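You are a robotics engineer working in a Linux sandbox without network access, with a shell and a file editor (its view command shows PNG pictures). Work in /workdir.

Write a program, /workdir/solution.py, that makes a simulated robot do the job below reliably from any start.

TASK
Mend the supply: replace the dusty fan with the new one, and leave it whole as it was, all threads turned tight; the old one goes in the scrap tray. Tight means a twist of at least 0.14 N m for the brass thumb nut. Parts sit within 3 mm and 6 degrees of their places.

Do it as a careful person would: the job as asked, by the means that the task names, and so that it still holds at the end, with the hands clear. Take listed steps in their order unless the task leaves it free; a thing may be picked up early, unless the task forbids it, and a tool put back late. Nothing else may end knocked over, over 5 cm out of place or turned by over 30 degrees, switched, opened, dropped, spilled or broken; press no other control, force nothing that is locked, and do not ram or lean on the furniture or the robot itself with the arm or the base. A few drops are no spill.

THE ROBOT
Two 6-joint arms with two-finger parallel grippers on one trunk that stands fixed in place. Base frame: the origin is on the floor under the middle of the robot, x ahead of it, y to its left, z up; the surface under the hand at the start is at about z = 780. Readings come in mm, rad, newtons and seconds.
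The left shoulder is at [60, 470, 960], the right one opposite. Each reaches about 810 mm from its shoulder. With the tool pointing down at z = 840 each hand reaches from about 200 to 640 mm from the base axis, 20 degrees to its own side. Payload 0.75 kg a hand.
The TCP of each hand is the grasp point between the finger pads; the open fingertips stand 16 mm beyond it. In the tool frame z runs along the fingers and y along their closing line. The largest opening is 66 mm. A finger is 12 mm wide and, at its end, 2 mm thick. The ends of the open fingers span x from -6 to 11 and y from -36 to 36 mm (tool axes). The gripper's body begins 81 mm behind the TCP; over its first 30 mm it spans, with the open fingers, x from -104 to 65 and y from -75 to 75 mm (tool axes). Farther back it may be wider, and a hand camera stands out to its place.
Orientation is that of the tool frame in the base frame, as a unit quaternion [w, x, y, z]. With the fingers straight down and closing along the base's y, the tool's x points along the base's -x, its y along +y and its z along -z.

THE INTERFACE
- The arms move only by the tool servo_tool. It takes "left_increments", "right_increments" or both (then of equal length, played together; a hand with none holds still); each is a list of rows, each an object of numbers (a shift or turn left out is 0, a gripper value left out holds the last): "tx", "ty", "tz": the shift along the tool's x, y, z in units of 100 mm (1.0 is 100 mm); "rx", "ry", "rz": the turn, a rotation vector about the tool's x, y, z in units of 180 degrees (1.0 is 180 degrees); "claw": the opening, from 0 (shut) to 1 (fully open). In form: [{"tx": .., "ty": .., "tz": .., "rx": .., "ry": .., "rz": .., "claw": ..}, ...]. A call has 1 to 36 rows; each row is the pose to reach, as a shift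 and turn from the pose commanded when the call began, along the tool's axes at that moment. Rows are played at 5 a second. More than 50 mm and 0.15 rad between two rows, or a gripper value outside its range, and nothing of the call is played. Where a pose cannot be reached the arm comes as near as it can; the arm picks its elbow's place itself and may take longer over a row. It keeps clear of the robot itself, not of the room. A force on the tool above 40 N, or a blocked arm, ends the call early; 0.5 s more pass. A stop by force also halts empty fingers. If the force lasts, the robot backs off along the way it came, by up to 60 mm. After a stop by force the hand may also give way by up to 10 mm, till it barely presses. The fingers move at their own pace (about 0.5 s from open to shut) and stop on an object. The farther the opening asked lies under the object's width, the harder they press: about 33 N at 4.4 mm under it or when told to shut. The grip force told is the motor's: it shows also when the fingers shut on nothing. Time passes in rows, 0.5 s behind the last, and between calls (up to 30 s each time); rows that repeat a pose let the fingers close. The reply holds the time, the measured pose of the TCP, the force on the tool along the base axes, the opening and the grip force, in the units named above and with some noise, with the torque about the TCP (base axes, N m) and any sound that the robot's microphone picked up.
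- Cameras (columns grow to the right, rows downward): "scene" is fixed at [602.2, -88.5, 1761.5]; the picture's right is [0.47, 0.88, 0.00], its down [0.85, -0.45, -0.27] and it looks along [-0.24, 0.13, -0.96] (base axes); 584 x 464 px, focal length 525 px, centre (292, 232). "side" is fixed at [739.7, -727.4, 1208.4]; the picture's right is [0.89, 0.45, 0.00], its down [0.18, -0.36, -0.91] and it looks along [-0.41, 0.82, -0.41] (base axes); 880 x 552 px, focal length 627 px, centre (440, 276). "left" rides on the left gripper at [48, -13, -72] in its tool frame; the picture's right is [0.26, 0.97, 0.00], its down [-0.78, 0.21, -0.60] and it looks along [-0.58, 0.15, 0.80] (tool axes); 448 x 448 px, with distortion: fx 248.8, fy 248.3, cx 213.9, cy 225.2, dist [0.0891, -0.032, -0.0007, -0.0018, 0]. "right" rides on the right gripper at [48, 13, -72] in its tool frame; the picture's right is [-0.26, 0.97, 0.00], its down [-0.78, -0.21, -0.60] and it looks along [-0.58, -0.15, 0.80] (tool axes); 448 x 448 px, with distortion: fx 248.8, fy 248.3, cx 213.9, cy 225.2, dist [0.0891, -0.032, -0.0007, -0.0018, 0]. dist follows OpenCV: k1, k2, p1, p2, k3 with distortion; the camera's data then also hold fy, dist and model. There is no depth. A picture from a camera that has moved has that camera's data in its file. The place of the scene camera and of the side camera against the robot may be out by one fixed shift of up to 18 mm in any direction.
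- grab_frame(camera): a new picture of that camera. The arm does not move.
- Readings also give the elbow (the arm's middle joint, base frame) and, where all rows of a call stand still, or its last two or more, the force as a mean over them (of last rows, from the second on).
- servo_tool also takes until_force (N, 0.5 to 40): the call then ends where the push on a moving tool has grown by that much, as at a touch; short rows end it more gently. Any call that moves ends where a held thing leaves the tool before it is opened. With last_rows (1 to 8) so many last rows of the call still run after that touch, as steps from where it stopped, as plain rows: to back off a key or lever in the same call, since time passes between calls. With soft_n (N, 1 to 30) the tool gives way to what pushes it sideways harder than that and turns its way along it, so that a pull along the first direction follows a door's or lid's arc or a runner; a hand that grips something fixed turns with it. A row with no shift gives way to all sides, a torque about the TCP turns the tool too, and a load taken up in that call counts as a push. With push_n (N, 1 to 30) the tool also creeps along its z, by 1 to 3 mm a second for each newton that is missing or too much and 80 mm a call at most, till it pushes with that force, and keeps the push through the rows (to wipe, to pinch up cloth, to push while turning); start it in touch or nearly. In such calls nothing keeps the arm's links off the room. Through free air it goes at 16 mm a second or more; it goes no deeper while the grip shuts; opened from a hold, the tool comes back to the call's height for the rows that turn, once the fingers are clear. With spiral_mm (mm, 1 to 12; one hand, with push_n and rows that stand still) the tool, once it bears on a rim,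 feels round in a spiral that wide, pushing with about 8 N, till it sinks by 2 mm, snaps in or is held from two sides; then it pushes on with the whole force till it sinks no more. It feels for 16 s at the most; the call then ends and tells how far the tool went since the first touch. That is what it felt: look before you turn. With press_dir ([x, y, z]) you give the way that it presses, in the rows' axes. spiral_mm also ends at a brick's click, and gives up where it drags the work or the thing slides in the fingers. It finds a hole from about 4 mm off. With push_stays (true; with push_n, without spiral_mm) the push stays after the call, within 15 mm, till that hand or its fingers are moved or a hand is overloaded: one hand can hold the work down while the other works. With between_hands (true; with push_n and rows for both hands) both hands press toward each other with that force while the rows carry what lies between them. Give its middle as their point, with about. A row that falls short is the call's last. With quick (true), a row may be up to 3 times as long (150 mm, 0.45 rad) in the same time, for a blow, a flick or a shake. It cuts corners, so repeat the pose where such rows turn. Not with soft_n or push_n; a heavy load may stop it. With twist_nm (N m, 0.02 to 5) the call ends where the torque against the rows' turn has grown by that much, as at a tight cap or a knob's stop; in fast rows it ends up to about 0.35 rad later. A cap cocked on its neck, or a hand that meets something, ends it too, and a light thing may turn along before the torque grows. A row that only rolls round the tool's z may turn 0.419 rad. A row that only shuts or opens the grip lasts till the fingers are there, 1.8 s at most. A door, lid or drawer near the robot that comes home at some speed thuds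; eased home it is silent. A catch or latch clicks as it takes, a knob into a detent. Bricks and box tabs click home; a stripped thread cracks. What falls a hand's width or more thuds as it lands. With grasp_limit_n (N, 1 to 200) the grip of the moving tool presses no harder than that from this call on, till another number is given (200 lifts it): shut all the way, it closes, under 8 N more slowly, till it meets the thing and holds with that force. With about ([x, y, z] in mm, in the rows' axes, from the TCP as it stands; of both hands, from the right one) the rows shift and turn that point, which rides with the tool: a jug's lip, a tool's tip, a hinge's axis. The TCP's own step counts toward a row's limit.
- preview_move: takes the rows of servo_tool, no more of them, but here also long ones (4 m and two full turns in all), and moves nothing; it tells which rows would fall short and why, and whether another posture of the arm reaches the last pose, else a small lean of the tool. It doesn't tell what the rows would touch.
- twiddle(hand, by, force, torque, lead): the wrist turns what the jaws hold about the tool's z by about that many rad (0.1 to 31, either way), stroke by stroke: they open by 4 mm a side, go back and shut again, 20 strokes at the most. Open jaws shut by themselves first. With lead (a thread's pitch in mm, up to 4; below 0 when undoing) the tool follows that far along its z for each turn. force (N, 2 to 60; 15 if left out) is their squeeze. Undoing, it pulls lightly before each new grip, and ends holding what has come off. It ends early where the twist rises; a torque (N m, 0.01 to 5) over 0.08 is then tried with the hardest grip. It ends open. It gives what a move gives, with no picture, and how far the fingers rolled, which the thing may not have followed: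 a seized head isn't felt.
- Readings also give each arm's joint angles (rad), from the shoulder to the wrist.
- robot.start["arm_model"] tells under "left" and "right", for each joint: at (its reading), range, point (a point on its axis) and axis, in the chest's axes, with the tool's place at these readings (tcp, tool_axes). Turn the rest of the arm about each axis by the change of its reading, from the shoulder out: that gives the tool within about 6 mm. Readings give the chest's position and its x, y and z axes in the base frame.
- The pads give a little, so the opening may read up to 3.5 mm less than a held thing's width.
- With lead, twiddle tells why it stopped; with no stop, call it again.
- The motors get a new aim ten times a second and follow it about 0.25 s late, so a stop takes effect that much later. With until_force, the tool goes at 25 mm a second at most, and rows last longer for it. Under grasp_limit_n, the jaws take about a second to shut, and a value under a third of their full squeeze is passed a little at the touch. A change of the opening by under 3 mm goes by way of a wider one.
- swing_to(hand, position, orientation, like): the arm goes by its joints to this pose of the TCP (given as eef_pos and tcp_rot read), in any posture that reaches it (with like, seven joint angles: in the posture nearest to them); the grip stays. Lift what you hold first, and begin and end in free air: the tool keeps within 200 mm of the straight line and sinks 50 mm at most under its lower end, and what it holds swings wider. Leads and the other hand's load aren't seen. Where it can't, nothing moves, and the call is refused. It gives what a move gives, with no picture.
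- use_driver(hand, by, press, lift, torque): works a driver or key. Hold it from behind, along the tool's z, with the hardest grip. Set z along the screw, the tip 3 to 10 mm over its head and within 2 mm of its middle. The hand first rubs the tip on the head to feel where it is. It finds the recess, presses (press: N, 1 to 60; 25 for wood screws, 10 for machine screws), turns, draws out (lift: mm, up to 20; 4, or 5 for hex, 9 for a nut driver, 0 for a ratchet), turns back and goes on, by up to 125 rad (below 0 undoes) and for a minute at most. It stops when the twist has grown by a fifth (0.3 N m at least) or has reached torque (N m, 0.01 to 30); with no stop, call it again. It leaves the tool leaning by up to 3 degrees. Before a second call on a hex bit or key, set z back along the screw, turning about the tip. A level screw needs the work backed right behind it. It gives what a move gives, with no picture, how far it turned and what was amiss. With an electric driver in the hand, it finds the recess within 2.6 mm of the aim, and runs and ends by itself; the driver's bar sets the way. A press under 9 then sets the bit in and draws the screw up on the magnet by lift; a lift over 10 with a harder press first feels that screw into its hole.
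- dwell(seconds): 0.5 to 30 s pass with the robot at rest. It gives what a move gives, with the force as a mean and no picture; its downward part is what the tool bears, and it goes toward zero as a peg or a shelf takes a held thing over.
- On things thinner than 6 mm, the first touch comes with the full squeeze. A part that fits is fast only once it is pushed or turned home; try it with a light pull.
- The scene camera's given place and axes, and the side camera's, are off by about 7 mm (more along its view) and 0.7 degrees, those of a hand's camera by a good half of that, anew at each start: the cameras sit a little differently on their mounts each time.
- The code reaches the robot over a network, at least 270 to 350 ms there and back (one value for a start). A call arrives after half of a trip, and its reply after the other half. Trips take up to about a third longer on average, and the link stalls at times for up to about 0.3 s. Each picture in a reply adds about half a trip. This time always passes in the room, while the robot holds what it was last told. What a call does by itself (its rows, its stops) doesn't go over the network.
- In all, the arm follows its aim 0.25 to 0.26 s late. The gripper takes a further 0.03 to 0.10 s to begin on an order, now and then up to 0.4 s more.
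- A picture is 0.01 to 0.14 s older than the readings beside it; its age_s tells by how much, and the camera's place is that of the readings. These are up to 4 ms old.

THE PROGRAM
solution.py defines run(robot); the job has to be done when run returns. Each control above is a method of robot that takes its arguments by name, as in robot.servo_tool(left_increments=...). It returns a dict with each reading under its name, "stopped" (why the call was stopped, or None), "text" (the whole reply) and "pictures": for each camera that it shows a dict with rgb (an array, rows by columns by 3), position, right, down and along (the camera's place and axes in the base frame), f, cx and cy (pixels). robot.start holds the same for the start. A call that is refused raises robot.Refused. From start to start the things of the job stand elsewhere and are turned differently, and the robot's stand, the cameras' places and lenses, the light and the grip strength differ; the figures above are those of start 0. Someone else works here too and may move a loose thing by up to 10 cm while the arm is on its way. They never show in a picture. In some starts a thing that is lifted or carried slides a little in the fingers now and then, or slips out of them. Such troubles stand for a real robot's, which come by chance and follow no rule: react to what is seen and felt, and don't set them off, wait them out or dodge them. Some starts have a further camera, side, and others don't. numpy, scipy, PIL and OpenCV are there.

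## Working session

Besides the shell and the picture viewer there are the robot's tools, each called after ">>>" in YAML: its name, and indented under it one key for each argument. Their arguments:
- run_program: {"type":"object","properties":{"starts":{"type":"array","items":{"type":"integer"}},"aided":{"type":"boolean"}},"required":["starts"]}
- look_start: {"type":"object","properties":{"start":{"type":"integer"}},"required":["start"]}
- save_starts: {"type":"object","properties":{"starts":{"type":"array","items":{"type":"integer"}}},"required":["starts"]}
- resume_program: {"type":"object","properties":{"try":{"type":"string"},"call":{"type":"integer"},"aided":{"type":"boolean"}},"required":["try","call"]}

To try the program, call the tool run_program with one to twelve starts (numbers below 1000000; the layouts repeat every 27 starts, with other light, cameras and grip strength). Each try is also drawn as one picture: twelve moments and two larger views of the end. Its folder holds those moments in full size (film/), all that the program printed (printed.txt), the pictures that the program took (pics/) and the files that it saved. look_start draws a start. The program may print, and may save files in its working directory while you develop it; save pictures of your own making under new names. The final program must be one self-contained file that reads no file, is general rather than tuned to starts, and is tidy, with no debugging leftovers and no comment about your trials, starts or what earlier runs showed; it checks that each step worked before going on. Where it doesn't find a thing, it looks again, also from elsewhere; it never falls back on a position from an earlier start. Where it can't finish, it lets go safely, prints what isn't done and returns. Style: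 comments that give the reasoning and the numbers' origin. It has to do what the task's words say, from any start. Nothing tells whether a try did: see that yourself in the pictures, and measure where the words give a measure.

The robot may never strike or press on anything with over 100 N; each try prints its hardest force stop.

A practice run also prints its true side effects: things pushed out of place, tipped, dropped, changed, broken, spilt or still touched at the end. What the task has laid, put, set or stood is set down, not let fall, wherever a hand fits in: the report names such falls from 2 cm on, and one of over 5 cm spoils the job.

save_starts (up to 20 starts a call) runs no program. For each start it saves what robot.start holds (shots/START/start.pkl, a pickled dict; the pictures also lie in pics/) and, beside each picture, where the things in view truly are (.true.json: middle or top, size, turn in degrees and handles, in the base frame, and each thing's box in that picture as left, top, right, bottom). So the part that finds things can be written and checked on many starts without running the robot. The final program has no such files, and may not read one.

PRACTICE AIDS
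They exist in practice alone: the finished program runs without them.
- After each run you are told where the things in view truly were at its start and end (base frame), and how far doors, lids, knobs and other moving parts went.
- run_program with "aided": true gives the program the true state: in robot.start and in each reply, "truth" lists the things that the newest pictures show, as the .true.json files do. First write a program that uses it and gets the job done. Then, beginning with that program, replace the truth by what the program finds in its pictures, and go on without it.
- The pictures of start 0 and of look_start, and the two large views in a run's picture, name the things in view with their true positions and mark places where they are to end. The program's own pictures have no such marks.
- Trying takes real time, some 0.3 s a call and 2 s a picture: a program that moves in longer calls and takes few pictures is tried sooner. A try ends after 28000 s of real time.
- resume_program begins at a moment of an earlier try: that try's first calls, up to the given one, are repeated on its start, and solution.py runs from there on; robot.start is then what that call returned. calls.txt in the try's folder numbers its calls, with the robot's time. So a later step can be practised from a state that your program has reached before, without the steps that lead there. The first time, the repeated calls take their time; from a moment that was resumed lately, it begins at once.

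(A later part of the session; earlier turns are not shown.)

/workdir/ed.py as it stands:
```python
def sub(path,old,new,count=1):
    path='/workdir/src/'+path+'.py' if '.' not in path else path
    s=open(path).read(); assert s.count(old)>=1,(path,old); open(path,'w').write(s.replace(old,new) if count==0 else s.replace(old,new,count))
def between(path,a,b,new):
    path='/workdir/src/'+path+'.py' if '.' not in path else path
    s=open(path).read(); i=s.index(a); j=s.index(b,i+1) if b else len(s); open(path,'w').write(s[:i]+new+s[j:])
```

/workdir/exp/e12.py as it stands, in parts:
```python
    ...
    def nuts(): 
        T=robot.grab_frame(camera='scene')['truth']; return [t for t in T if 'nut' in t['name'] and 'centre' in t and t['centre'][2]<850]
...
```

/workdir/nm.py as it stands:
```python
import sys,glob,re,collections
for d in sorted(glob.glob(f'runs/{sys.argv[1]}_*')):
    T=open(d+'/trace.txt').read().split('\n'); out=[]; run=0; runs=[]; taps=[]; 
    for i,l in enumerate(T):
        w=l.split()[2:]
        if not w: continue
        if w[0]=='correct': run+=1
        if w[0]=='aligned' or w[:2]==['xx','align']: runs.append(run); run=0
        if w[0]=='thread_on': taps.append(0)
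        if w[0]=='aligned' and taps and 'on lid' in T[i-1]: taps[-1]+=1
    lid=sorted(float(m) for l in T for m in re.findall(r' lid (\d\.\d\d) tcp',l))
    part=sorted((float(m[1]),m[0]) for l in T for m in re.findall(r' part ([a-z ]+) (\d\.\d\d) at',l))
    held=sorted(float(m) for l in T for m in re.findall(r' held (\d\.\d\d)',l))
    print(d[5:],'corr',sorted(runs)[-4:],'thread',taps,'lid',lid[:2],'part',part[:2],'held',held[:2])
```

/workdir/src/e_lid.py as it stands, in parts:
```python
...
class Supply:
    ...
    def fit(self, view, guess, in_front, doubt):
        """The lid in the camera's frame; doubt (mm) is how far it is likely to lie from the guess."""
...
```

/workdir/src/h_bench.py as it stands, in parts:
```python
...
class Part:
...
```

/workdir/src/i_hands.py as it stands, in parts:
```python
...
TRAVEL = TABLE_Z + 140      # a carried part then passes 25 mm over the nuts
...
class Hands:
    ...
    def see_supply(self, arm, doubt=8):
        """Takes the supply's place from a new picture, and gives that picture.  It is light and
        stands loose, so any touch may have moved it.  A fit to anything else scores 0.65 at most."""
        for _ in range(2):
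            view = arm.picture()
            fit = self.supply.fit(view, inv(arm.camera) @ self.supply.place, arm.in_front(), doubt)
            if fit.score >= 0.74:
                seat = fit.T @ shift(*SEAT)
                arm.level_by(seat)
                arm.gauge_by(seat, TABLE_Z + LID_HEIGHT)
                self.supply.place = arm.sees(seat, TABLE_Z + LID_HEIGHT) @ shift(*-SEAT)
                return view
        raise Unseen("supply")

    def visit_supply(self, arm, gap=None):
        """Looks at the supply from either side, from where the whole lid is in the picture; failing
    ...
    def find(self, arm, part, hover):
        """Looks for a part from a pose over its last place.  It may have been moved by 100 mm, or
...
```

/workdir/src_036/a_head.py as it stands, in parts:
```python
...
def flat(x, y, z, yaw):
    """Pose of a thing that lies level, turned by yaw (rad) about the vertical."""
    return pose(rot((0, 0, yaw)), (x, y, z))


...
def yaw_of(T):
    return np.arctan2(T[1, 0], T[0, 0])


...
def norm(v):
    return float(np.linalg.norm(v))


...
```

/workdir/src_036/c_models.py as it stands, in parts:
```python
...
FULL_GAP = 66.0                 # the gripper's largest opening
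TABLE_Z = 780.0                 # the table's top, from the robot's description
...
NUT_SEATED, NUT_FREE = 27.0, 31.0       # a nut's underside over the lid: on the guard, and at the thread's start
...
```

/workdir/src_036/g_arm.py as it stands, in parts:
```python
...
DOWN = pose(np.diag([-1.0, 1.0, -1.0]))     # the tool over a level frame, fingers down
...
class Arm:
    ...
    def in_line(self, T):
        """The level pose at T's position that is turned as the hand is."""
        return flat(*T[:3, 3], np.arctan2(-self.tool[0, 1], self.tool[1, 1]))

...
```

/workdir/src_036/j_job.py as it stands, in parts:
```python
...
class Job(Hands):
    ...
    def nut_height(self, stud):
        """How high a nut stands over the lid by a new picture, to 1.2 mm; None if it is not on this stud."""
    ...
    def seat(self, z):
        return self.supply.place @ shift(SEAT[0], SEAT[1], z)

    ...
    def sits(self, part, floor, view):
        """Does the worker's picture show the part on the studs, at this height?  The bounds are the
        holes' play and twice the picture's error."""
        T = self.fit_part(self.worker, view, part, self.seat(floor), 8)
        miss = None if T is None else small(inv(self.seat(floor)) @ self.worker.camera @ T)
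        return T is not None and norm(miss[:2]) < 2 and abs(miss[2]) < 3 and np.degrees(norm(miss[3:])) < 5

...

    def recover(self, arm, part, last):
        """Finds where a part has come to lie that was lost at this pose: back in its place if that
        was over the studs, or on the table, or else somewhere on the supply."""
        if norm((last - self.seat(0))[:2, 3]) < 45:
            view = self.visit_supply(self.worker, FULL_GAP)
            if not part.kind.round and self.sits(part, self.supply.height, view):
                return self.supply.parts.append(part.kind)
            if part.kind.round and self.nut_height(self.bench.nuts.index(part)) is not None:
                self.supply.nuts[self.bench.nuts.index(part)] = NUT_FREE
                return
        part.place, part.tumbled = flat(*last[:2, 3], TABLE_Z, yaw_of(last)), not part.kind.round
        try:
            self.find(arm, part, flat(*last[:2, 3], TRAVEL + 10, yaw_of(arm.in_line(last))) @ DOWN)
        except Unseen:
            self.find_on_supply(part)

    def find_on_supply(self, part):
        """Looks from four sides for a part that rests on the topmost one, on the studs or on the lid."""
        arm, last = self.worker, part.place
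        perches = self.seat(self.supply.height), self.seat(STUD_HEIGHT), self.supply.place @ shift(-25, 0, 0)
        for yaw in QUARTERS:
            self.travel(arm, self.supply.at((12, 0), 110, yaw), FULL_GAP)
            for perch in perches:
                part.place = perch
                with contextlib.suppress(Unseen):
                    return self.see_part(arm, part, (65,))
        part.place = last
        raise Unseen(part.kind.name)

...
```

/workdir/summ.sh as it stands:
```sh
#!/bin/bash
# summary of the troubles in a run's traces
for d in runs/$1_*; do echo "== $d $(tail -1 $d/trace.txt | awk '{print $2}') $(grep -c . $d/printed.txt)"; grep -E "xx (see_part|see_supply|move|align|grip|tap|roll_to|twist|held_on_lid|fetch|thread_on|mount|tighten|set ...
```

```bash
cd /workdir && python3 - <<'EOF'
from ed import *
sub('i_hands','''stands loose, so any touch may have moved it.  A fit to anything else scores 0.65 at most."""''','''stands loose, so any touch may have moved it.  A fit to anything else scores 0.55 at most."""''')
sub('i_hands','if fit.score >= 0.74:','if fit.score >= 0.65:')
between('j_job','    def recover(self, arm, part, last):','    def find_on_supply','''    def recover(self, arm, part, last):
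        """Finds where a part has come to lie that was lost at this pose: back in its place if that
        was over the studs, or on the table, or else somewhere on the supply."""
        part.place, part.tumbled = flat(*last[:2, 3], TABLE_Z, yaw_of(last)), not part.kind.round
        if norm((last - self.seat(0))[:2, 3]) < 45 and self.back_on_studs(part):
            part.place, part.tumbled = None, False
            return
        try:
            self.find(arm, part, flat(*last[:2, 3], TRAVEL + 10, yaw_of(arm.in_line(last))) @ DOWN)
        except Unseen:
            self.find_on_supply(part)

    def back_on_studs(self, part):
        """Looks whether a lost part sits in its place on the supply, and notes it if so."""
        view, supply = self.visit_supply(self.worker, FULL_GAP), self.supply
        if part.kind.round:
            stud = self.bench.nuts.index(part)
            if self.nut_height(stud) is not None:
                supply.nuts[stud] = NUT_FREE
            return stud in supply.nuts
        if self.sits(Part(part.kind), supply.height, view):
            supply.parts.append(part.kind)
        return part.kind in supply.parts

''')
EOF
./build.sh exp/spy.py exp/full.py; ./lint.sh; awk 'length>120' src/*.py; cat src/g_arm.py
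```

```text
undefined attrs {'sum'}
undefined names {'np', 'trouble', 'collections', 'cv2', 'refusal', 'pickle', 'traceback', 'sys', 'itertools', 'contextlib', 'Rotation'}
unused {'__getattr__'}

# ---------------------------------------------------------------------------------------------
# One arm: moving it, and knowing where its tool truly is
# ---------------------------------------------------------------------------------------------

class Trouble(Exception):
    """A step did not work, and the job cannot go on as planned."""


class Unseen(Trouble):
    """A thing does not show where it was looked for."""

    def __init__(self, name):
        super().__init__(f"the {name} is not to be seen")


class Slipped(Trouble):
    """What a hand held has left its jaws."""

    def __init__(self, arm):
        super().__init__(f"the {arm.held.kind.name} slipped out of the {arm.side} hand")
        self.arm = arm


DOWN = pose(np.diag([-1.0, 1.0, -1.0]))     # the tool over a level frame, fingers down
TIP = 15.2                                  # from the TCP to the fingers' ends
TICK = 2 * np.pi / 4096                     # the step in which the joints are read
MOST_ROLL = 3.03                            # the last joint's range, less its friction
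LEAST_SLACK = 12.0                          # an arm that is stretched further has no say over its reach

# How far the aim must lead each joint before it turns, downwards and upwards in its angle: its
# friction and, at the shoulder and the elbow, the arm's weight.  These change with posture and
# load, so they are learnt on the way, by up to LEAD_ROOM.
LEAD = np.array([[-2.5, -35, -12, -3, -4, -3], [2.5, -5, -4, 3, 3, 3]]) / 1000
LEAD_ROOM = np.array([6, 40, 0, 16, 16, 10]) / 1000


class Arm:
    """There are three poses of the tool: the aim that it was given, what the joints read, and the
    true one, which is the reading corrected by what the hand camera has shown."""

    def __init__(self, robot, side, latest):
        self.robot, self.side = robot, side
        self.latest = latest                    # the newest readings; both arms share them
        chest = pose(np.array(latest["chest axes"]).T, latest["chest position"])
        self.chain = Chain(latest["arm_model"][side], chest)
        self.aim = self.read
        self.lead, self.lead_before_stop = LEAD.copy(), None
        self.sag, self.tilt = 0.0, np.zeros(3)  # from the read pose to the true one, in the waist's axes
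        self.mount = inv(nominal_mount(side))   # the tool in the camera's frame
        self.mount_share = 0.0                  # how much of the fingers' outline speaks for that
        self.held, self.hold = None, None       # the part in the jaws, and its pose in the tool's frame

    def reading(self, name):
        return np.array(self.latest[f"{self.side}_{name}"], float)

    @property
    def read(self):
        w, x, y, z = self.reading("tcp_rot")
        return pose(Rotation.from_quat([x, y, z, w]).as_matrix(), self.reading("eef_pos"))

    @property
    def joints(self):
        return self.reading("joint angles")[self.chain.used]

    @property
    def gap(self):
        return float(self.reading("finger_gap"))

    def waist(self, T):
        way = T[:3, 3] - self.chain.shoulder
        return rot((0, 0, np.arctan2(way[1], way[0])))

    def error(self, T):
        """From the read pose to the true one, near T.  It comes from the joints, so it turns with the waist."""
        return np.concatenate([(0, 0, self.sag), self.waist(T) @ self.tilt])

    @property
    def tool(self):
        return moved(self.read, self.error(self.read))

    @property
    def camera(self):
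        return self.tool @ inv(self.mount)

    def as_read(self, T):
        return moved(T, -self.error(T))

    def call(self, control, **arguments):
        try:
            reply = getattr(self.robot, control)(**arguments)
        except self.robot.Refused as refusal:
            raise Trouble(f"{control} was refused: {refusal}") from None
        self.latest.update(reply)
        return reply

    def play(self, aims, gap=None, **options):
        """Plays the poses as rows.  Gives why they did not all run, or None.

        A row may be 50 mm and 0.15 rad long, or 0.419 rad if it only rolls; a call has 36 at most."""
        poses = []
        for aim in aims:
            before = poses[-1] if poses else self.aim
            step = small(inv(before) @ aim)
            rolls = norm(step[:5]) < 1e-3
            count = int(max(norm(step[:3]) / 49, norm(step[3:]) / (0.415 if rolls else 0.148))) + 1
            poses += [before @ from_small(step * k / count) for k in range(1, count + 1)]
        for first in range(0, len(poses), 36):
            batch = poses[first:first + 36]
            claw = {} if gap is None else {"claw": gap / FULL_GAP}
            steps = [small(inv(self.aim) @ aim) / np.repeat([100, np.pi], 3) for aim in batch]
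            rows = [dict(zip(("tx", "ty", "tz", "rx", "ry", "rz"), step.tolist()), **claw) for step in steps]
            reply = self.call("servo_tool", **{f"{self.side}_increments": rows}, **options)
            stop = reply["stopped"] or ("out of reach" if "out of reach" in reply["text"] else None)
            self.aim = self.read if stop else batch[-1]
            if stop:    # the robot now takes the shoulder's sag into its own aim, till the next swing
                if self.lead_before_stop is None:
                    self.lead_before_stop = self.lead.copy()
                self.lead[:, 1] -= self.lead[:, 1].mean() + 0.003
            # The pads give by up to 3.5 mm; jaws that shut further have lost their part.
            if self.held and self.gap < 2 * self.held.kind.half[0] - 6:
                raise Slipped(self)
            if stop:
                return stop
        return None

    @property
    def roll_sign(self):
        return float(np.sign(self.chain.axes[5] @ self.chain.tool[:3, 2]))

    @property
    def aims(self):
        """The angles that the joints are told to take."""
        aims = self.chain.inverse(self.aim, self.joints)
        return self.joints if aims is None else aims

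    def pose_for(self, aims):
        """The aim for some joint angles, kept just inside their ranges so that no row falls short."""
        aims = np.clip(aims, self.chain.range[:, 0] + 0.004, self.chain.range[:, 1] - 0.004)
        aims[2] = max(aims[2], self.chain.straight + 0.05)
        return self.chain.forward(aims)[0]

    def with_shoulder(self, lead):
        """The present aim, but with the shoulder's leading its angle by so much (rad)."""
        aims = self.aims
        aims[1] = self.joints[1] + lead
        return self.pose_for(aims)

    @property
    def resting(self):
        """An aim under which the arm stays where it is."""
        return self.with_shoulder(self.lead[:, 1].mean())

    def bearing(self, extra=0.0):
        """An aim under which the tool just begins to sink; each extra mrad presses with some 1.5 N."""
        return self.with_shoulder(self.lead[1, 1] + extra)

    def relax(self):
        """Takes the aim back to where the joints are, so that the hand does not spring when it lets go."""
        self.play([self.pose_for(self.joints + self.lead.mean(0))] * 3)

    def follow(self, path, gap=None, free=True):
        """Runs through joint angles, each aim leading its joint in the way that it has to turn.

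        The shoulder goes on creeping while its aim leads, so its lead is taken back at the end.
        A move through free air shows how good the leads were."""
        start = q = self.joints
        leads, ways, rows = self.aims - q, np.zeros(6), []
        moving = np.ptp([q] + path, axis=0) > TICK / 2
        for angles in path:
            ways = np.where(moving & (np.abs(angles - q) > 1e-5), np.sign(angles - q), ways)
            leads = np.select([ways < 0, ways > 0], self.lead, leads)
            q = angles
            rows.append(self.pose_for(q + leads))
        leads[1] = self.lead[:, 1].mean()
        stop = self.play(rows + rows[-1:] * 2 + [self.pose_for(q + leads)], gap)
        if free and not stop:
            self.learn(ways, q - self.joints, stuck=np.abs(self.joints - start) < TICK / 2)
        return stop

    def learn(self, ways, short, stuck):
        """Changes the leads of the joints that turned these ways and ended short by so much.

        A joint sticks and slips, so only about half of a miss is believed; less of it goes to the
        lead for the other way.  A joint that did not start at all needs 3 ticks more at least."""
        # The elbow's miss moves the tool as half of it at the shoulder and half at the wrist would.
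        short[[1, 4]] += short[2] / 2
        short = np.where(stuck, ways * np.maximum(1.5 * np.abs(short), 3 * TICK), short)
        short = np.clip(short, -0.02, 0.02) * np.abs(ways)
        self.lead += short * np.where([ways < 0, ways > 0], 0.55, [0.2, 0.45, 0, 0.3, 0.2, 0.2])
        self.lead = np.clip(self.lead, LEAD - LEAD_ROOM, LEAD + LEAD_ROOM)

    def leaned(self, T):
        """The true pose T, leaning about its TCP no more than it takes to bring it within reach."""
        for _ in range(5):
            short = LEAST_SLACK - self.chain.slack(self.as_read(T))
            if short > 0:
                axis = np.cross(T[:3, 2], unit(self.chain.wrist(T) - self.chain.shoulder))
                T = pose(rot(axis / (axis @ axis) * short / self.chain.hand_length) @ T[:3, :3], T[:3, 3])
        return T

    def way(self, goal, step):
        """Joint angles that lead to a pose in steps of at most so many mm, easing in and out.

        The wrist goes in a straight line, which stays within reach if both ends do, and the hand
        rolls whichever way keeps its last joint within range.  Gives how far that joint should
        turn ahead, and the angles.  With the easing, the longest step is 1.25 of the mean."""
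        q = self.joints
        start, wrist = self.chain.forward(q)[0], self.chain.wrist
        swing = np.cross(start[:3, 2], goal[:3, 2])
        swing = unit(swing) * np.arctan2(norm(swing), start[:3, 2] @ goal[:3, 2])
        travel = max(norm(goal[:3, 3] - start[:3, 3]), norm(wrist(goal) - wrist(start)))
        roll = rotvec((rot(swing) @ start[:3, :3]).T @ goal[:3, :3])[2]
        count = int(np.ceil(1.25 * max(travel / step, norm(swing) / 0.1, min(abs(roll), 0.8) / 0.12, 0.1)))
        parts = np.arange(1, count + 1) / count
        parts -= 0.25 * np.sin(2 * np.pi * parts) / (2 * np.pi)
        path = []
        for t in parts:
            R = rot(swing * t) @ start[:3, :3]
            point = wrist(start) + t * (wrist(goal) - wrist(start)) + self.chain.hand_length * R[:, 2]
            q = self.chain.inverse(pose(R, point), q)
            if q is None:
                raise Trouble(f"the {self.side} hand cannot reach {goal[:3, 3].round()}")
            path.append(q)
        roll = np.clip(wrap(q[5] + self.roll_sign * roll), -MOST_ROLL, MOST_ROLL) - q[5]
        # Rows that only roll may be three times as fast, so most of a long roll comes first.
        ahead = np.sign(roll) * max(abs(roll) - 0.1 * count, 0)
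        ahead = ahead if abs(ahead) > 0.5 else 0.0
        ahead = np.clip(self.joints[5] + ahead, -MOST_ROLL, MOST_ROLL) - self.joints[5] if ahead else 0.0
        return ahead, [q + np.eye(6)[5] * (ahead + t * (roll - ahead)) for q, t in zip(path, parts)]

    def move(self, goal, gap=None, step=35, free=True):
        """To a true pose, as near as the soft joints get at one go (2 to 3 mm), by step mm in a row.
        free says that the way is through free air, so that a stop means trouble."""
        target = self.as_read(self.leaned(goal))
        ahead, path = self.way(target, step)
        stop = None
        if ahead:
            stop = self.play(self.roll_rows(self.resting, ahead * self.roll_sign), gap)
            path = self.way(target, step)[1]
        stop = stop or self.follow(path, gap, free)
        if stop and free:
            raise Trouble(f"the {self.side} hand was stopped: {stop}")

    def raise_by(self, height, step, free=True):
        self.move(shift(0, 0, height) @ self.tool, step=step, free=free)

    def tap(self, down):
        """Lowers (or lifts) the tool by a few mm with the shoulder alone; gives how far it went."""
        change, before = np.zeros(6), self.read[2, 3]
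        change[1] = -down / self.chain.forward(self.joints)[1][2, 1]
        self.follow([self.joints + change], free=False)
        return before - self.read[2, 3]

    def correct(self, d, height):
        """Moves the tool by a small difference, with as few joints as will do; a miss in z that is
        under height is left as it is.

        Every joint that turns stops up to 1 mm off at the tool.  The waist and the wrist's pitch
        are the finest, and the shoulder alone moves the tool almost straight up or down; the price
        is a third of a degree of tilt for each mm along the arm."""
        jacobian = self.chain.forward(self.joints)[1]
        joints = [0, 4, 5] + ([1] if abs(d[2]) > height else [])
        rows = [0, 1, 5] + ([2] if abs(d[2]) > height else [])
        change = np.zeros(6)
        change[joints] = np.linalg.solve(jacobian[np.ix_(rows, joints)], d[rows])
        self.follow([self.joints + change])

    @staticmethod
    def roll_rows(start, angle):
        count = int(np.ceil(abs(angle) / 0.41))
        return [start @ flat(0, 0, 0, angle * k / count) for k in range(1, count + 1)]

    @property
    def roll(self):
        """The last joint's angle; it grows as a nut is screwed in."""
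        return self.joints[5] * self.roll_sign

    def roll_to(self, roll, start, gap):
        """Sets the jaws at the aim start, and then turns the last joint alone."""
        rows = self.roll_rows(start, roll - self.roll)
        stop = self.play([start] * 2 + rows + rows[-1:], gap)
        if stop:
            raise Trouble(f"the {self.side} hand was stopped: {stop}")

    def twist(self, angle, step, torque):
        """Rolls by an angle in steps, with the hardest grip, or till the twist has grown by the
        torque (N m); gives whether it has."""
        self.set_gap(0)
        start = self.bearing()
        self.play([start] * 2)
        rows = [start @ flat(0, 0, 0, turn) for turn in np.linspace(0, angle, int(angle / step) + 2)]
        return self.play(rows[1:], twist_nm=torque) is not None

    def touch_down(self, depth):
        """Taps downwards by so many mm, or till two taps in a row find the way blocked; gives how
        many mm were left.  A tap under 4 mm may not get the shoulder going; one of 7 mm presses
        with 20 N at the most."""
        lowest, blocked = self.read[2, 3] - depth, 0
        while self.read[2, 3] > lowest + 1 and blocked < 2:
            blocked = blocked + 1 if self.tap(np.clip(self.read[2, 3] - lowest, 5, 7)) < 1.2 else 0
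        return self.read[2, 3] - lowest

    def set_gap(self, gap):
        """Three rows and the half second behind them give the jaws time for their whole way."""
        self.play([self.resting] * 3, gap)

    def grip(self, part, place):
        """Shuts the jaws on a part that lies at this place.  They centre it and square it up, and
        their opening then reads about 1 mm under its width; up to 4 over it if it stays askew."""
        hold = inv(self.tool) @ (self.in_line(place) if part.kind.round else place)
        self.set_gap(0)
        if abs(self.gap - 2 * part.kind.half[0]) > 5:
            self.set_gap(part.kind.opening)
            raise Trouble(f"the {self.side} hand missed the {part.kind.name}")
        across = hold[:3, np.abs(hold[1, :2]).argmax()]
        middle = apply(hold, (0, 0, part.kind.pads)) * [1, 0, 1]
        R = rot(np.cross(across, [0, np.sign(across[1]), 0])) @ hold[:3, :3]
        self.held, self.hold = part, pose(R, middle) @ shift(0, 0, -part.kind.pads)

    def let_go(self, gap):
        self.held = None
        self.set_gap(gap)

    def in_line(self, T):
        """The level pose at T's position that is turned as the hand is."""
        return flat(*T[:3, 3], np.arctan2(-self.tool[0, 1], self.tool[1, 1]))

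    def swing(self, q):
        """To some joint angles by the robot's own joint move, after which the aim is known exactly."""
        lead = self.lead if self.lead_before_stop is None else self.lead_before_stop
        self.lead_before_stop = None
        aim, like = self.pose_for(q + lead.mean(0)), np.zeros(7)
        like[self.chain.used] = q
        x, y, z, w = Rotation.from_matrix(aim[:3, :3]).as_quat()
        self.call("swing_to", hand=self.side, position=aim[:3, 3].tolist(), orientation=[w, x, y, z],
                  like=like.tolist())
        self.aim, self.lead = aim, lead

    def picture(self):
        """A new picture.  While the fingers have not been seen well, it also serves to calibrate."""
        view = View(self.robot.grab_frame(camera=self.side)["pictures"][self.side])
        if self.mount_share < 0.97 and self.gap > FULL_GAP - 3:
            self.calibrate(view)
        return view

    def calibrate(self, view):
        """Finds the tool in the camera's frame from the outline of the open fingers.  The camera
        sits up to 12 mm off its described place along its view, and 10 mm across."""
        edges, nominal = finger_edges(self.gap), inv(nominal_mount(self.side))
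        depths = [shift(0, 0, depth) @ nominal for depth in range(-12, 13, 3)]
        found = Chart(view, shift(*nominal[:3, 3]), 100).search(edges, depths, 10, 5)
        for rough in [self.mount] + found:
            fit = fit_edges(view, edges, rough, (5, 5, 5, 0.3, 0.3, 0.3), reaches=(10, 6, 3, 2, 1.5), prior=nominal)
            share = fit.count / len(edges.points)
            if share > max(self.mount_share, 0.8):
                self.mount, self.mount_share = fit.T, share

    def fingers(self):
        return [apply(self.mount, solid) for solid in finger_solids(self.gap) + finger_roots(self.gap)]

    def in_front(self):
        """What hides the things beyond the hand from its camera."""
        held = [apply(self.mount @ self.hold, self.held.kind.solid(1.5))] if self.held else []
        return self.fingers() + held

    def level_by(self, T):
        """Learns how far the hand leans from its readings, from a level thing at T in the camera's frame."""
        levelling = self.waist(self.read).T @ np.cross((self.camera @ T)[:3, 2], [0, 0, 1])
        self.tilt = rotvec(rot(levelling) @ rot(self.tilt))

    def gauge_by(self, T, height):
        """Learns how far the hand hangs under its readings, from a thing at T of known height."""
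        self.sag = np.clip(self.sag + height - (self.camera @ T)[2, 3], -12, 12)

    def sees(self, T, height):
        """The place of a level thing that is seen at T: where the line of sight meets its known height."""
        eye, seen = self.camera[:3, 3], self.camera @ T
        sight = seen[:3, 3] - eye
        return flat(*(eye + sight * (height - eye[2]) / sight[2]), yaw_of(seen))
```

>>> run_program:
  starts: [198,199,200,201,202,203,204,205,206,207,208,209]

```text
start 198: the program ran to its end; ended at 933 s after 489 calls; force stops 0; side effects: none; picture: runs/037_start198/film.png
truly, at the start (base frame, mm): power supply middle [422.0, 132.0, 822.0], turned -102.0 degrees; new fan middle [536.0, -27.0, 790.0], turned -114.0 degrees; fan guard middle [416.0, 107.0, 853.0], turned -102.0 degrees; brass thumb nut middle [401.0, 131.0, 864.0], turned -102.0 degrees; brass thumb nut middle [432.0, 83.0, 864.0], turned -102.0 degrees; dusty fan middle [416.0, 107.0, 840.0], turned -102.0 degrees; scrap top [405.0, -165.0, 784.0], turned -57.0 degrees; scrap tray middle [405.0, -165.0, 794.0], turned -57.0 degrees
truly, at the end (base frame, mm): power supply middle [413.0, 133.0, 822.0], turned -108.0 degrees; new fan middle [406.0, 109.0, 840.0], turned -108.0 degrees; fan guard middle [405.0, 109.0, 853.0], turned -108.0 degrees; brass thumb nut middle [393.0, 134.0, 864.0], turned 107.0 degrees; brass thumb nut middle [419.0, 84.0, 864.0], turned -51.0 degrees; dusty fan middle [403.0, -167.0, 794.0], turned 123.0 degrees; scrap top [404.0, -165.0, 784.0], turned -57.0 degrees; scrap tray middle [404.0, -165.0, 794.0], turned -57.0 degrees
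truly, parts that move: test key slides from 0 (shut) to 2 (open) mm: -0 at the start, -0 to -0 on the way, -0 at the end
The supply is mended.

start 199: the program ran to its end; ended at 974 s after 520 calls; force stops 0; side effects: none; picture: runs/037_start199/film.png
truly, at the start (base frame, mm): power supply middle [349.0, -3.0, 822.0], turned -119.0 degrees; new fan middle [474.0, 136.0, 790.0], turned -46.0 degrees; fan guard middle [337.0, -25.0, 853.0], turned -119.0 degrees; brass thumb nut middle [329.0, 2.0, 864.0], turned -119.0 degrees; brass thumb nut middle [345.0, -52.0, 864.0], turned -119.0 degrees; dusty fan middle [337.0, -25.0, 840.0], turned -119.0 degrees; scrap top [375.0, -220.0, 784.0], turned -96.0 degrees; scrap tray middle [375.0, -220.0, 794.0], turned -96.0 degrees
truly, at the end (base frame, mm): power supply middle [349.0, -18.0, 822.0], turned -124.0 degrees; new fan middle [334.0, -39.0, 840.0], turned -124.0 degrees; fan guard middle [334.0, -39.0, 853.0], turned -124.0 degrees; brass thumb nut middle [330.0, -11.0, 864.0], turned 91.0 degrees; brass thumb nut middle [340.0, -66.0, 864.0], turned 11.0 degrees; dusty fan middle [376.0, -219.0, 794.0], turned 84.0 degrees; scrap top [375.0, -220.0, 784.0], turned -96.0 degrees; scrap tray middle [375.0, -220.0, 794.0], turned -96.0 degrees
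truly, parts that move: test key slides from 0 (shut) to 2 (open) mm: -0 at the start, -0 to -0 on the way, -0 at the end; node 4 power button slides from 0 (shut) to 1 (open) mm: -0 at the start, -0 to -0 on the way, -0 at the end
The supply is mended.

start 200: the program ran to its end; ended at 923 s after 489 calls; force stops 0; side effects: none; picture: runs/037_start200/film.png
truly, at the start (base frame, mm): power supply middle [396.0, -65.0, 822.0], turned -63.0 degrees; new fan middle [527.0, 62.0, 790.0], turned 103.0 degrees; fan guard middle [408.0, -87.0, 853.0], turned -63.0 degrees; brass thumb nut middle [381.0, -78.0, 864.0], turned -63.0 degrees; brass thumb nut middle [434.0, -96.0, 864.0], turned -63.0 degrees; dusty fan middle [408.0, -87.0, 840.0], turned -63.0 degrees; scrap top [376.0, -247.0, 784.0], turned -89.0 degrees; scrap tray middle [376.0, -247.0, 794.0], turned -89.0 degrees
truly, at the end (base frame, mm): power supply middle [395.0, -67.0, 822.0], turned -65.0 degrees; new fan middle [406.0, -90.0, 840.0], turned -65.0 degrees; fan guard middle [406.0, -89.0, 853.0], turned -65.0 degrees; brass thumb nut middle [379.0, -79.0, 864.0], turned -66.0 degrees; brass thumb nut middle [432.0, -99.0, 864.0], turned 76.0 degrees; dusty fan middle [375.0, -247.0, 794.0], turned 92.0 degrees; scrap top [376.0, -247.0, 784.0], turned -89.0 degrees; scrap tray middle [376.0, -247.0, 794.0], turned -89.0 degrees; black charger middle [440.0, 815.0, 794.0], turned -75.0 degrees
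truly, parts that move: test key slides from 0 (shut) to 2 (open) mm: -0 at the start, -0 to -0 on the way, -0 at the end
Trouble at 'mount the new fan': the new fan is not to be seen.
The supply is mended.

start 201: the program ran to its end; ended at 1003 s after 535 calls; force stops 0; side effects: none; picture: runs/037_start201/film.png
truly, at the start (base frame, mm): power supply middle [437.0, 83.0, 822.0], turned -133.0 degrees; new fan middle [353.0, -91.0, 790.0], turned -50.0 degrees; fan guard middle [420.0, 65.0, 853.0], turned -133.0 degrees; brass thumb nut middle [419.0, 93.0, 864.0], turned -133.0 degrees; brass thumb nut middle [422.0, 36.0, 864.0], turned -133.0 degrees; dusty fan middle [420.0, 65.0, 840.0], turned -133.0 degrees; scrap top [425.0, -257.0, 784.0], turned -65.0 degrees; scrap tray middle [425.0, -257.0, 794.0], turned -65.0 degrees
truly, at the end (base frame, mm): power supply middle [428.0, 87.0, 822.0], turned -140.0 degrees; new fan middle [409.0, 71.0, 840.0], turned -139.0 degrees; fan guard middle [409.0, 71.0, 853.0], turned -139.0 degrees; brass thumb nut middle [411.0, 99.0, 864.0], turned 83.0 degrees; brass thumb nut middle [407.0, 42.0, 864.0], turned 0.0 degrees; dusty fan middle [423.0, -258.0, 794.0], turned 115.0 degrees; scrap top [425.0, -257.0, 784.0], turned -65.0 degrees; scrap tray middle [425.0, -257.0, 794.0], turned -65.0 degrees
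The supply is mended.

start 202: the program ran to its end; ended at 1055 s after 568 calls; force stops 0; side effects: none; picture: runs/037_start202/film.png
truly, at the start (base frame, mm): power supply middle [329.0, -46.0, 822.0], turned -119.0 degrees; new fan middle [520.0, 168.0, 790.0], turned -30.0 degrees; fan guard middle [317.0, -68.0, 853.0], turned -119.0 degrees; brass thumb nut middle [309.0, -41.0, 864.0], turned -119.0 degrees; brass thumb nut middle [324.0, -95.0, 864.0], turned -119.0 degrees; dusty fan middle [317.0, -68.0, 840.0], turned -119.0 degrees; scrap top [516.0, -75.0, 784.0], turned -48.0 degrees; scrap tray middle [516.0, -75.0, 794.0], turned -48.0 degrees
truly, at the end (base frame, mm): power supply middle [325.0, -48.0, 822.0], turned -119.0 degrees; new fan middle [313.0, -70.0, 840.0], turned -119.0 degrees; fan guard middle [313.0, -70.0, 853.0], turned -119.0 degrees; brass thumb nut middle [305.0, -43.0, 864.0], turned 0.0 degrees; brass thumb nut middle [320.0, -97.0, 864.0], turned -164.0 degrees; dusty fan middle [512.0, -78.0, 794.0], turned -48.0 degrees; scrap top [516.0, -75.0, 784.0], turned -48.0 degrees
truly, parts that move: test key slides from 0 (shut) to 2 (open) mm: -0 at the start, -0 to -0 on the way, -0 at the end
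The supply is mended.

start 203: the program ran to its end; ended at 1025 s after 543 calls; force stops 0; side effects: none; picture: runs/037_start203/film.png
truly, at the start (base frame, mm): power supply middle [421.0, -10.0, 822.0], turned -66.0 degrees; new fan middle [440.0, 197.0, 790.0], turned 109.0 degrees; fan guard middle [431.0, -33.0, 853.0], turned -66.0 degrees; brass thumb nut middle [405.0, -23.0, 864.0], turned -66.0 degrees; brass thumb nut middle [458.0, -43.0, 864.0], turned -66.0 degrees; dusty fan middle [431.0, -33.0, 840.0], turned -66.0 degrees; scrap top [390.0, -239.0, 784.0], turned -127.0 degrees; scrap tray middle [390.0, -239.0, 794.0], turned -127.0 degrees
truly, at the end (base frame, mm): power supply middle [414.0, -20.0, 822.0], turned -65.0 degrees; new fan middle [424.0, -44.0, 840.0], turned -65.0 degrees; fan guard middle [424.0, -44.0, 853.0], turned -65.0 degrees; brass thumb nut middle [398.0, -33.0, 864.0], turned 121.0 degrees; brass thumb nut middle [451.0, -53.0, 864.0], turned 77.0 degrees; dusty fan middle [390.0, -238.0, 794.0], turned 53.0 degrees; scrap top [390.0, -238.0, 784.0], turned -127.0 degrees; scrap tray middle [390.0, -238.0, 794.0], turned -127.0 degrees
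truly, parts that move: test key slides from 0 (shut) to 2 (open) mm: -0 at the start, -0 to -0 on the way, -0 at the end; node 4 power button slides from 0 (shut) to 1 (open) mm: -0 at the start, -0 to -0 on the way, -0 at the end
The supply is mended.

start 204: the program ran to its end; ended at 907 s after 481 calls; force stops 0; side effects: none; picture: runs/037_start204/film.png
truly, at the start (base frame, mm): power supply middle [382.0, -55.0, 822.0], turned -14.0 degrees; new fan middle [327.0, 103.0, 790.0], turned 166.0 degrees; fan guard middle [406.0, -61.0, 853.0], turned -14.0 degrees; brass thumb nut middle [382.0, -76.0, 864.0], turned -14.0 degrees; brass thumb nut middle [431.0, -46.0, 864.0], turned -14.0 degrees; dusty fan middle [406.0, -61.0, 840.0], turned -14.0 degrees; scrap top [355.0, -258.0, 784.0], turned -105.0 degrees; scrap tray middle [355.0, -258.0, 794.0], turned -105.0 degrees
truly, at the end (base frame, mm): power supply middle [383.0, -69.0, 822.0], turned -24.0 degrees; new fan middle [405.0, -80.0, 840.0], turned -24.0 degrees; fan guard middle [405.0, -80.0, 853.0], turned -24.0 degrees; brass thumb nut middle [379.0, -89.0, 864.0], turned 23.0 degrees; brass thumb nut middle [432.0, -69.0, 864.0], turned 100.0 degrees; dusty fan middle [354.0, -259.0, 794.0], turned 75.0 degrees; scrap top [355.0, -258.0, 784.0], turned -105.0 degrees; scrap tray middle [355.0, -258.0, 794.0], turned -105.0 degrees
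The supply is mended.

start 205: the program ran to its end; ended at 998 s after 556 calls; force stops 0; side effects: none; picture: runs/037_start205/film.png
truly, at the start (base frame, mm): power supply middle [441.0, 69.0, 822.0], turned -171.0 degrees; new fan middle [557.0, -38.0, 790.0], turned -12.0 degrees; fan guard middle [416.0, 64.0, 853.0], turned -171.0 degrees; brass thumb nut middle [432.0, 87.0, 864.0], turned -171.0 degrees; brass thumb nut middle [400.0, 41.0, 864.0], turned -171.0 degrees; dusty fan middle [416.0, 64.0, 840.0], turned -171.0 degrees; scrap top [494.0, -187.0, 784.0], turned 34.0 degrees; scrap tray middle [494.0, -187.0, 794.0], turned 34.0 degrees
truly, at the end (base frame, mm): power supply middle [432.0, 76.0, 822.0], turned -178.0 degrees; new fan middle [408.0, 75.0, 840.0], turned -178.0 degrees; fan guard middle [407.0, 75.0, 853.0], turned -178.0 degrees; brass thumb nut middle [426.0, 95.0, 864.0], turned -59.0 degrees; brass thumb nut middle [388.0, 54.0, 864.0], turned -123.0 degrees; dusty fan middle [491.0, -190.0, 794.0], turned 33.0 degrees; scrap top [494.0, -187.0, 784.0], turned 34.0 degrees; scrap tray middle [494.0, -187.0, 794.0], turned 34.0 degrees
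truly, parts that move: node 4 power button slides from 0 (shut) to 1 (open) mm: -0 at the start, -0 to -0 on the way, -0 at the end
The supply is mended.

start 206: the program ran to its end; ended at 1001 s after 547 calls; force stops 0; side effects: none; picture: runs/037_start206/film.png
truly, at the start (base frame, mm): power supply middle [498.0, -120.0, 822.0], turned -137.0 degrees; new fan middle [498.0, 56.0, 790.0], turned -30.0 degrees; fan guard middle [479.0, -137.0, 853.0], turned -137.0 degrees; brass thumb nut middle [480.0, -109.0, 864.0], turned -137.0 degrees; brass thumb nut middle [479.0, -166.0, 864.0], turned -137.0 degrees; dusty fan middle [479.0, -137.0, 840.0], turned -137.0 degrees; scrap top [429.0, -316.0, 784.0], turned -95.0 degrees; scrap tray middle [429.0, -316.0, 794.0], turned -95.0 degrees
truly, at the end (base frame, mm): power supply middle [487.0, -126.0, 822.0], turned -134.0 degrees; new fan middle [470.0, -143.0, 840.0], turned -134.0 degrees; fan guard middle [469.0, -143.0, 853.0], turned -134.0 degrees; brass thumb nut middle [469.0, -115.0, 864.0], turned -21.0 degrees; brass thumb nut middle [470.0, -172.0, 864.0], turned 69.0 degrees; dusty fan middle [428.0, -317.0, 794.0], turned 85.0 degrees; scrap top [429.0, -316.0, 784.0], turned -95.0 degrees; scrap tray middle [429.0, -316.0, 794.0], turned -95.0 degrees
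truly, parts that move: test key slides from 0 (shut) to 2 (open) mm: -0 at the start, -0 to -0 on the way, -0 at the end
The supply is mended.

start 207: the program ran to its end; ended at 951 s after 540 calls; force stops 0; side effects: none; picture: runs/037_start207/film.png
truly, at the start (base frame, mm): power supply middle [377.0, -158.0, 822.0], turned -21.0 degrees; new fan middle [516.0, -30.0, 790.0], turned -113.0 degrees; fan guard middle [401.0, -167.0, 853.0], turned -21.0 degrees; brass thumb nut middle [375.0, -178.0, 864.0], turned -21.0 degrees; brass thumb nut middle [427.0, -156.0, 864.0], turned -21.0 degrees; dusty fan middle [401.0, -167.0, 840.0], turned -21.0 degrees; scrap top [394.0, -346.0, 784.0], turned -61.0 degrees; scrap tray middle [394.0, -346.0, 794.0], turned -61.0 degrees
truly, at the end (base frame, mm): power supply middle [376.0, -167.0, 822.0], turned -28.0 degrees; new fan middle [398.0, -178.0, 840.0], turned -28.0 degrees; fan guard middle [398.0, -178.0, 853.0], turned -28.0 degrees; brass thumb nut middle [371.0, -187.0, 864.0], turned 103.0 degrees; brass thumb nut middle [426.0, -171.0, 864.0], turned -152.0 degrees; dusty fan middle [394.0, -348.0, 794.0], turned -151.0 degrees; scrap top [394.0, -346.0, 784.0], turned -61.0 degrees; scrap tray middle [394.0, -346.0, 794.0], turned -61.0 degrees
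truly, parts that move: test key slides from 0 (shut) to 2 (open) mm: -0 at the start, -0 to -0 on the way, -0 at the end
The supply is mended.

start 208: the program ran to its end; ended at 1000 s after 547 calls; force stops 0; side effects: none; picture: runs/037_start208/film.png
truly, at the start (base frame, mm): power supply middle [440.0, -107.0, 822.0], turned -56.0 degrees; new fan middle [477.0, 167.0, 790.0], turned -139.0 degrees; fan guard middle [454.0, -127.0, 853.0], turned -56.0 degrees; brass thumb nut middle [426.0, -122.0, 864.0], turned -56.0 degrees; brass thumb nut middle [482.0, -133.0, 864.0], turned -56.0 degrees; dusty fan middle [454.0, -127.0, 840.0], turned -56.0 degrees; scrap top [646.0, -79.0, 784.0], turned 49.0 degrees; scrap tray middle [646.0, -79.0, 794.0], turned 49.0 degrees
truly, at the end (base frame, mm): power supply middle [438.0, -110.0, 822.0], turned -60.0 degrees; new fan middle [451.0, -132.0, 840.0], turned -60.0 degrees; fan guard middle [450.0, -131.0, 853.0], turned -60.0 degrees; brass thumb nut middle [423.0, -125.0, 864.0], turned 73.0 degrees; brass thumb nut middle [478.0, -139.0, 864.0], turned -46.0 degrees; dusty fan middle [642.0, -75.0, 794.0], turned 49.0 degrees; scrap top [644.0, -78.0, 784.0], turned 48.0 degrees
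truly, parts that move: test key slides from 0 (shut) to 2 (open) mm: -0 at the start, -0 to -0 on the way, -0 at the end
The supply is mended.

start 209: the program ran to its end; ended at 1000 s after 513 calls; force stops 0; side effects: none; picture: runs/037_start209/film.png
truly, at the start (base frame, mm): power supply middle [335.0, -3.0, 822.0], turned -122.0 degrees; new fan middle [505.0, -61.0, 790.0], turned -72.0 degrees; fan guard middle [322.0, -24.0, 853.0], turned -122.0 degrees; brass thumb nut middle [316.0, 4.0, 864.0], turned -122.0 degrees; brass thumb nut middle [328.0, -51.0, 864.0], turned -122.0 degrees; dusty fan middle [322.0, -24.0, 840.0], turned -122.0 degrees; scrap top [511.0, 58.0, 784.0], turned 177.0 degrees; scrap tray middle [511.0, 58.0, 794.0], turned 177.0 degrees
truly, at the end (base frame, mm): power supply middle [329.0, -9.0, 822.0], turned -121.0 degrees; new fan middle [317.0, -31.0, 840.0], turned -121.0 degrees; fan guard middle [317.0, -31.0, 853.0], turned -121.0 degrees; brass thumb nut middle [309.0, -3.0, 864.0], turned -21.0 degrees; brass thumb nut middle [323.0, -58.0, 864.0], turned -24.0 degrees; dusty fan middle [499.0, 58.0, 794.0], turned 154.0 degrees; scrap top [511.0, 58.0, 784.0], turned 177.0 degrees
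truly, parts that move: test key slides from 0 (shut) to 2 (open) mm: -0 at the start, -0 to -0 on the way, -0 at the end
Trouble at 'put on the far nut': the thumb nut is not to be seen.
The supply is mended.
```

```bash
cd /workdir && ./summ.sh 037 && python3 nm.py 037; cp -r src src_037
```

```text
== runs/037_start198 932.8 1
== runs/037_start199 973.4 1
== runs/037_start200 923.3 2
 186 365.9 xx see_part the new fan is not to be seen
 186 365.9 xx align the new fan is not to be seen
 186 365.9 xx fetch the new fan is not to be seen
 186 365.9 xx mount the new fan is not to be seen
== runs/037_start201 1003.0 1
== runs/037_start202 1054.8 1
== runs/037_start203 1025.2 1
== runs/037_start204 906.4 1
== runs/037_start205 997.9 1
== runs/037_start206 1000.7 1
== runs/037_start207 950.5 1
== runs/037_start208 999.3 1
== runs/037_start209 1000.1 2
 188 396.6 xx see_part the scrap tray is not to be seen
 383 732.1 xx see_part the thumb nut is not to be seen
 383 732.1 xx align the thumb nut is not to be seen
 383 732.1 xx fetch the thumb nut is not to be seen
 391 750.4 xx see_part the thumb nut is not to be seen
037_start198 corr [2, 3, 3, 4] thread [1, 1, 1, 1] lid [0.84, 0.91] part [(0.83, 'dusty fan'), (0.85, 'thumb nut')] held [0.81, 0.82]
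037_start199 corr [2, 3, 4, 4] thread [1, 1, 3, 1] lid [0.85, 0.87] part [(0.83, 'thumb nut'), (0.87, 'thumb nut')] held [0.81, 0.86]
037_start200 corr [2, 3, 5, 6] thread [1, 1, 1, 1] lid [0.89, 0.9] part [(0.28, 'guard'), (0.82, 'thumb nut')] held [0.74, 0.77]
037_start201 corr [3, 3, 5, 10] thread [1, 1, 1, 2] lid [0.88, 0.89] part [(0.86, 'new fan'), (0.87, 'thumb nut')] held [0.81, 0.81]
037_start202 corr [2, 2, 4, 9] thread [1, 1, 1, 1] lid [0.93, 0.93] part [(0.81, 'scrap tray'), (0.85, 'thumb nut')] held [0.87, 0.88]
037_start203 corr [4, 5, 6, 10] thread [1, 1, 1, 1] lid [0.86, 0.86] part [(0.88, 'thumb nut'), (0.91, 'guard')] held [0.82, 0.82]
037_start204 corr [3, 3, 5, 5] thread [1, 1, 1, 1] lid [0.89, 0.89] part [(0.32, 'thumb nut'), (0.82, 'thumb nut')] held [0.82, 0.84]
037_start205 corr [5, 5, 5, 6] thread [1, 1, 1, 2] lid [0.91, 0.91] part [(0.87, 'thumb nut'), (0.89, 'thumb nut')] held [0.77, 0.78]
037_start206 corr [3, 4, 5, 7] thread [1, 1, 1, 1, 1] lid [0.91, 0.92] part [(0.24, 'thumb nut'), (0.74, 'dusty fan')] held [0.83, 0.85]
037_start207 corr [6, 6, 10, 10] thread [3, 1, 2, 1] lid [0.84, 0.84] part [(0.82, 'guard'), (0.9, 'thumb nut')] held [0.83, 0.86]
037_start208 corr [4, 5, 5, 7] thread [1, 1, 1, 1] lid [0.9, 0.9] part [(0.73, 'dusty fan'), (0.73, 'dusty fan')] held [0.84, 0.84]
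037_start209 corr [2, 4, 4, 5] thread [1, 1, 1, 1] lid [0.85, 0.85] part [(0.81, 'thumb nut'), (0.81, 'thumb nut')] held [0.8, 0.85]
```

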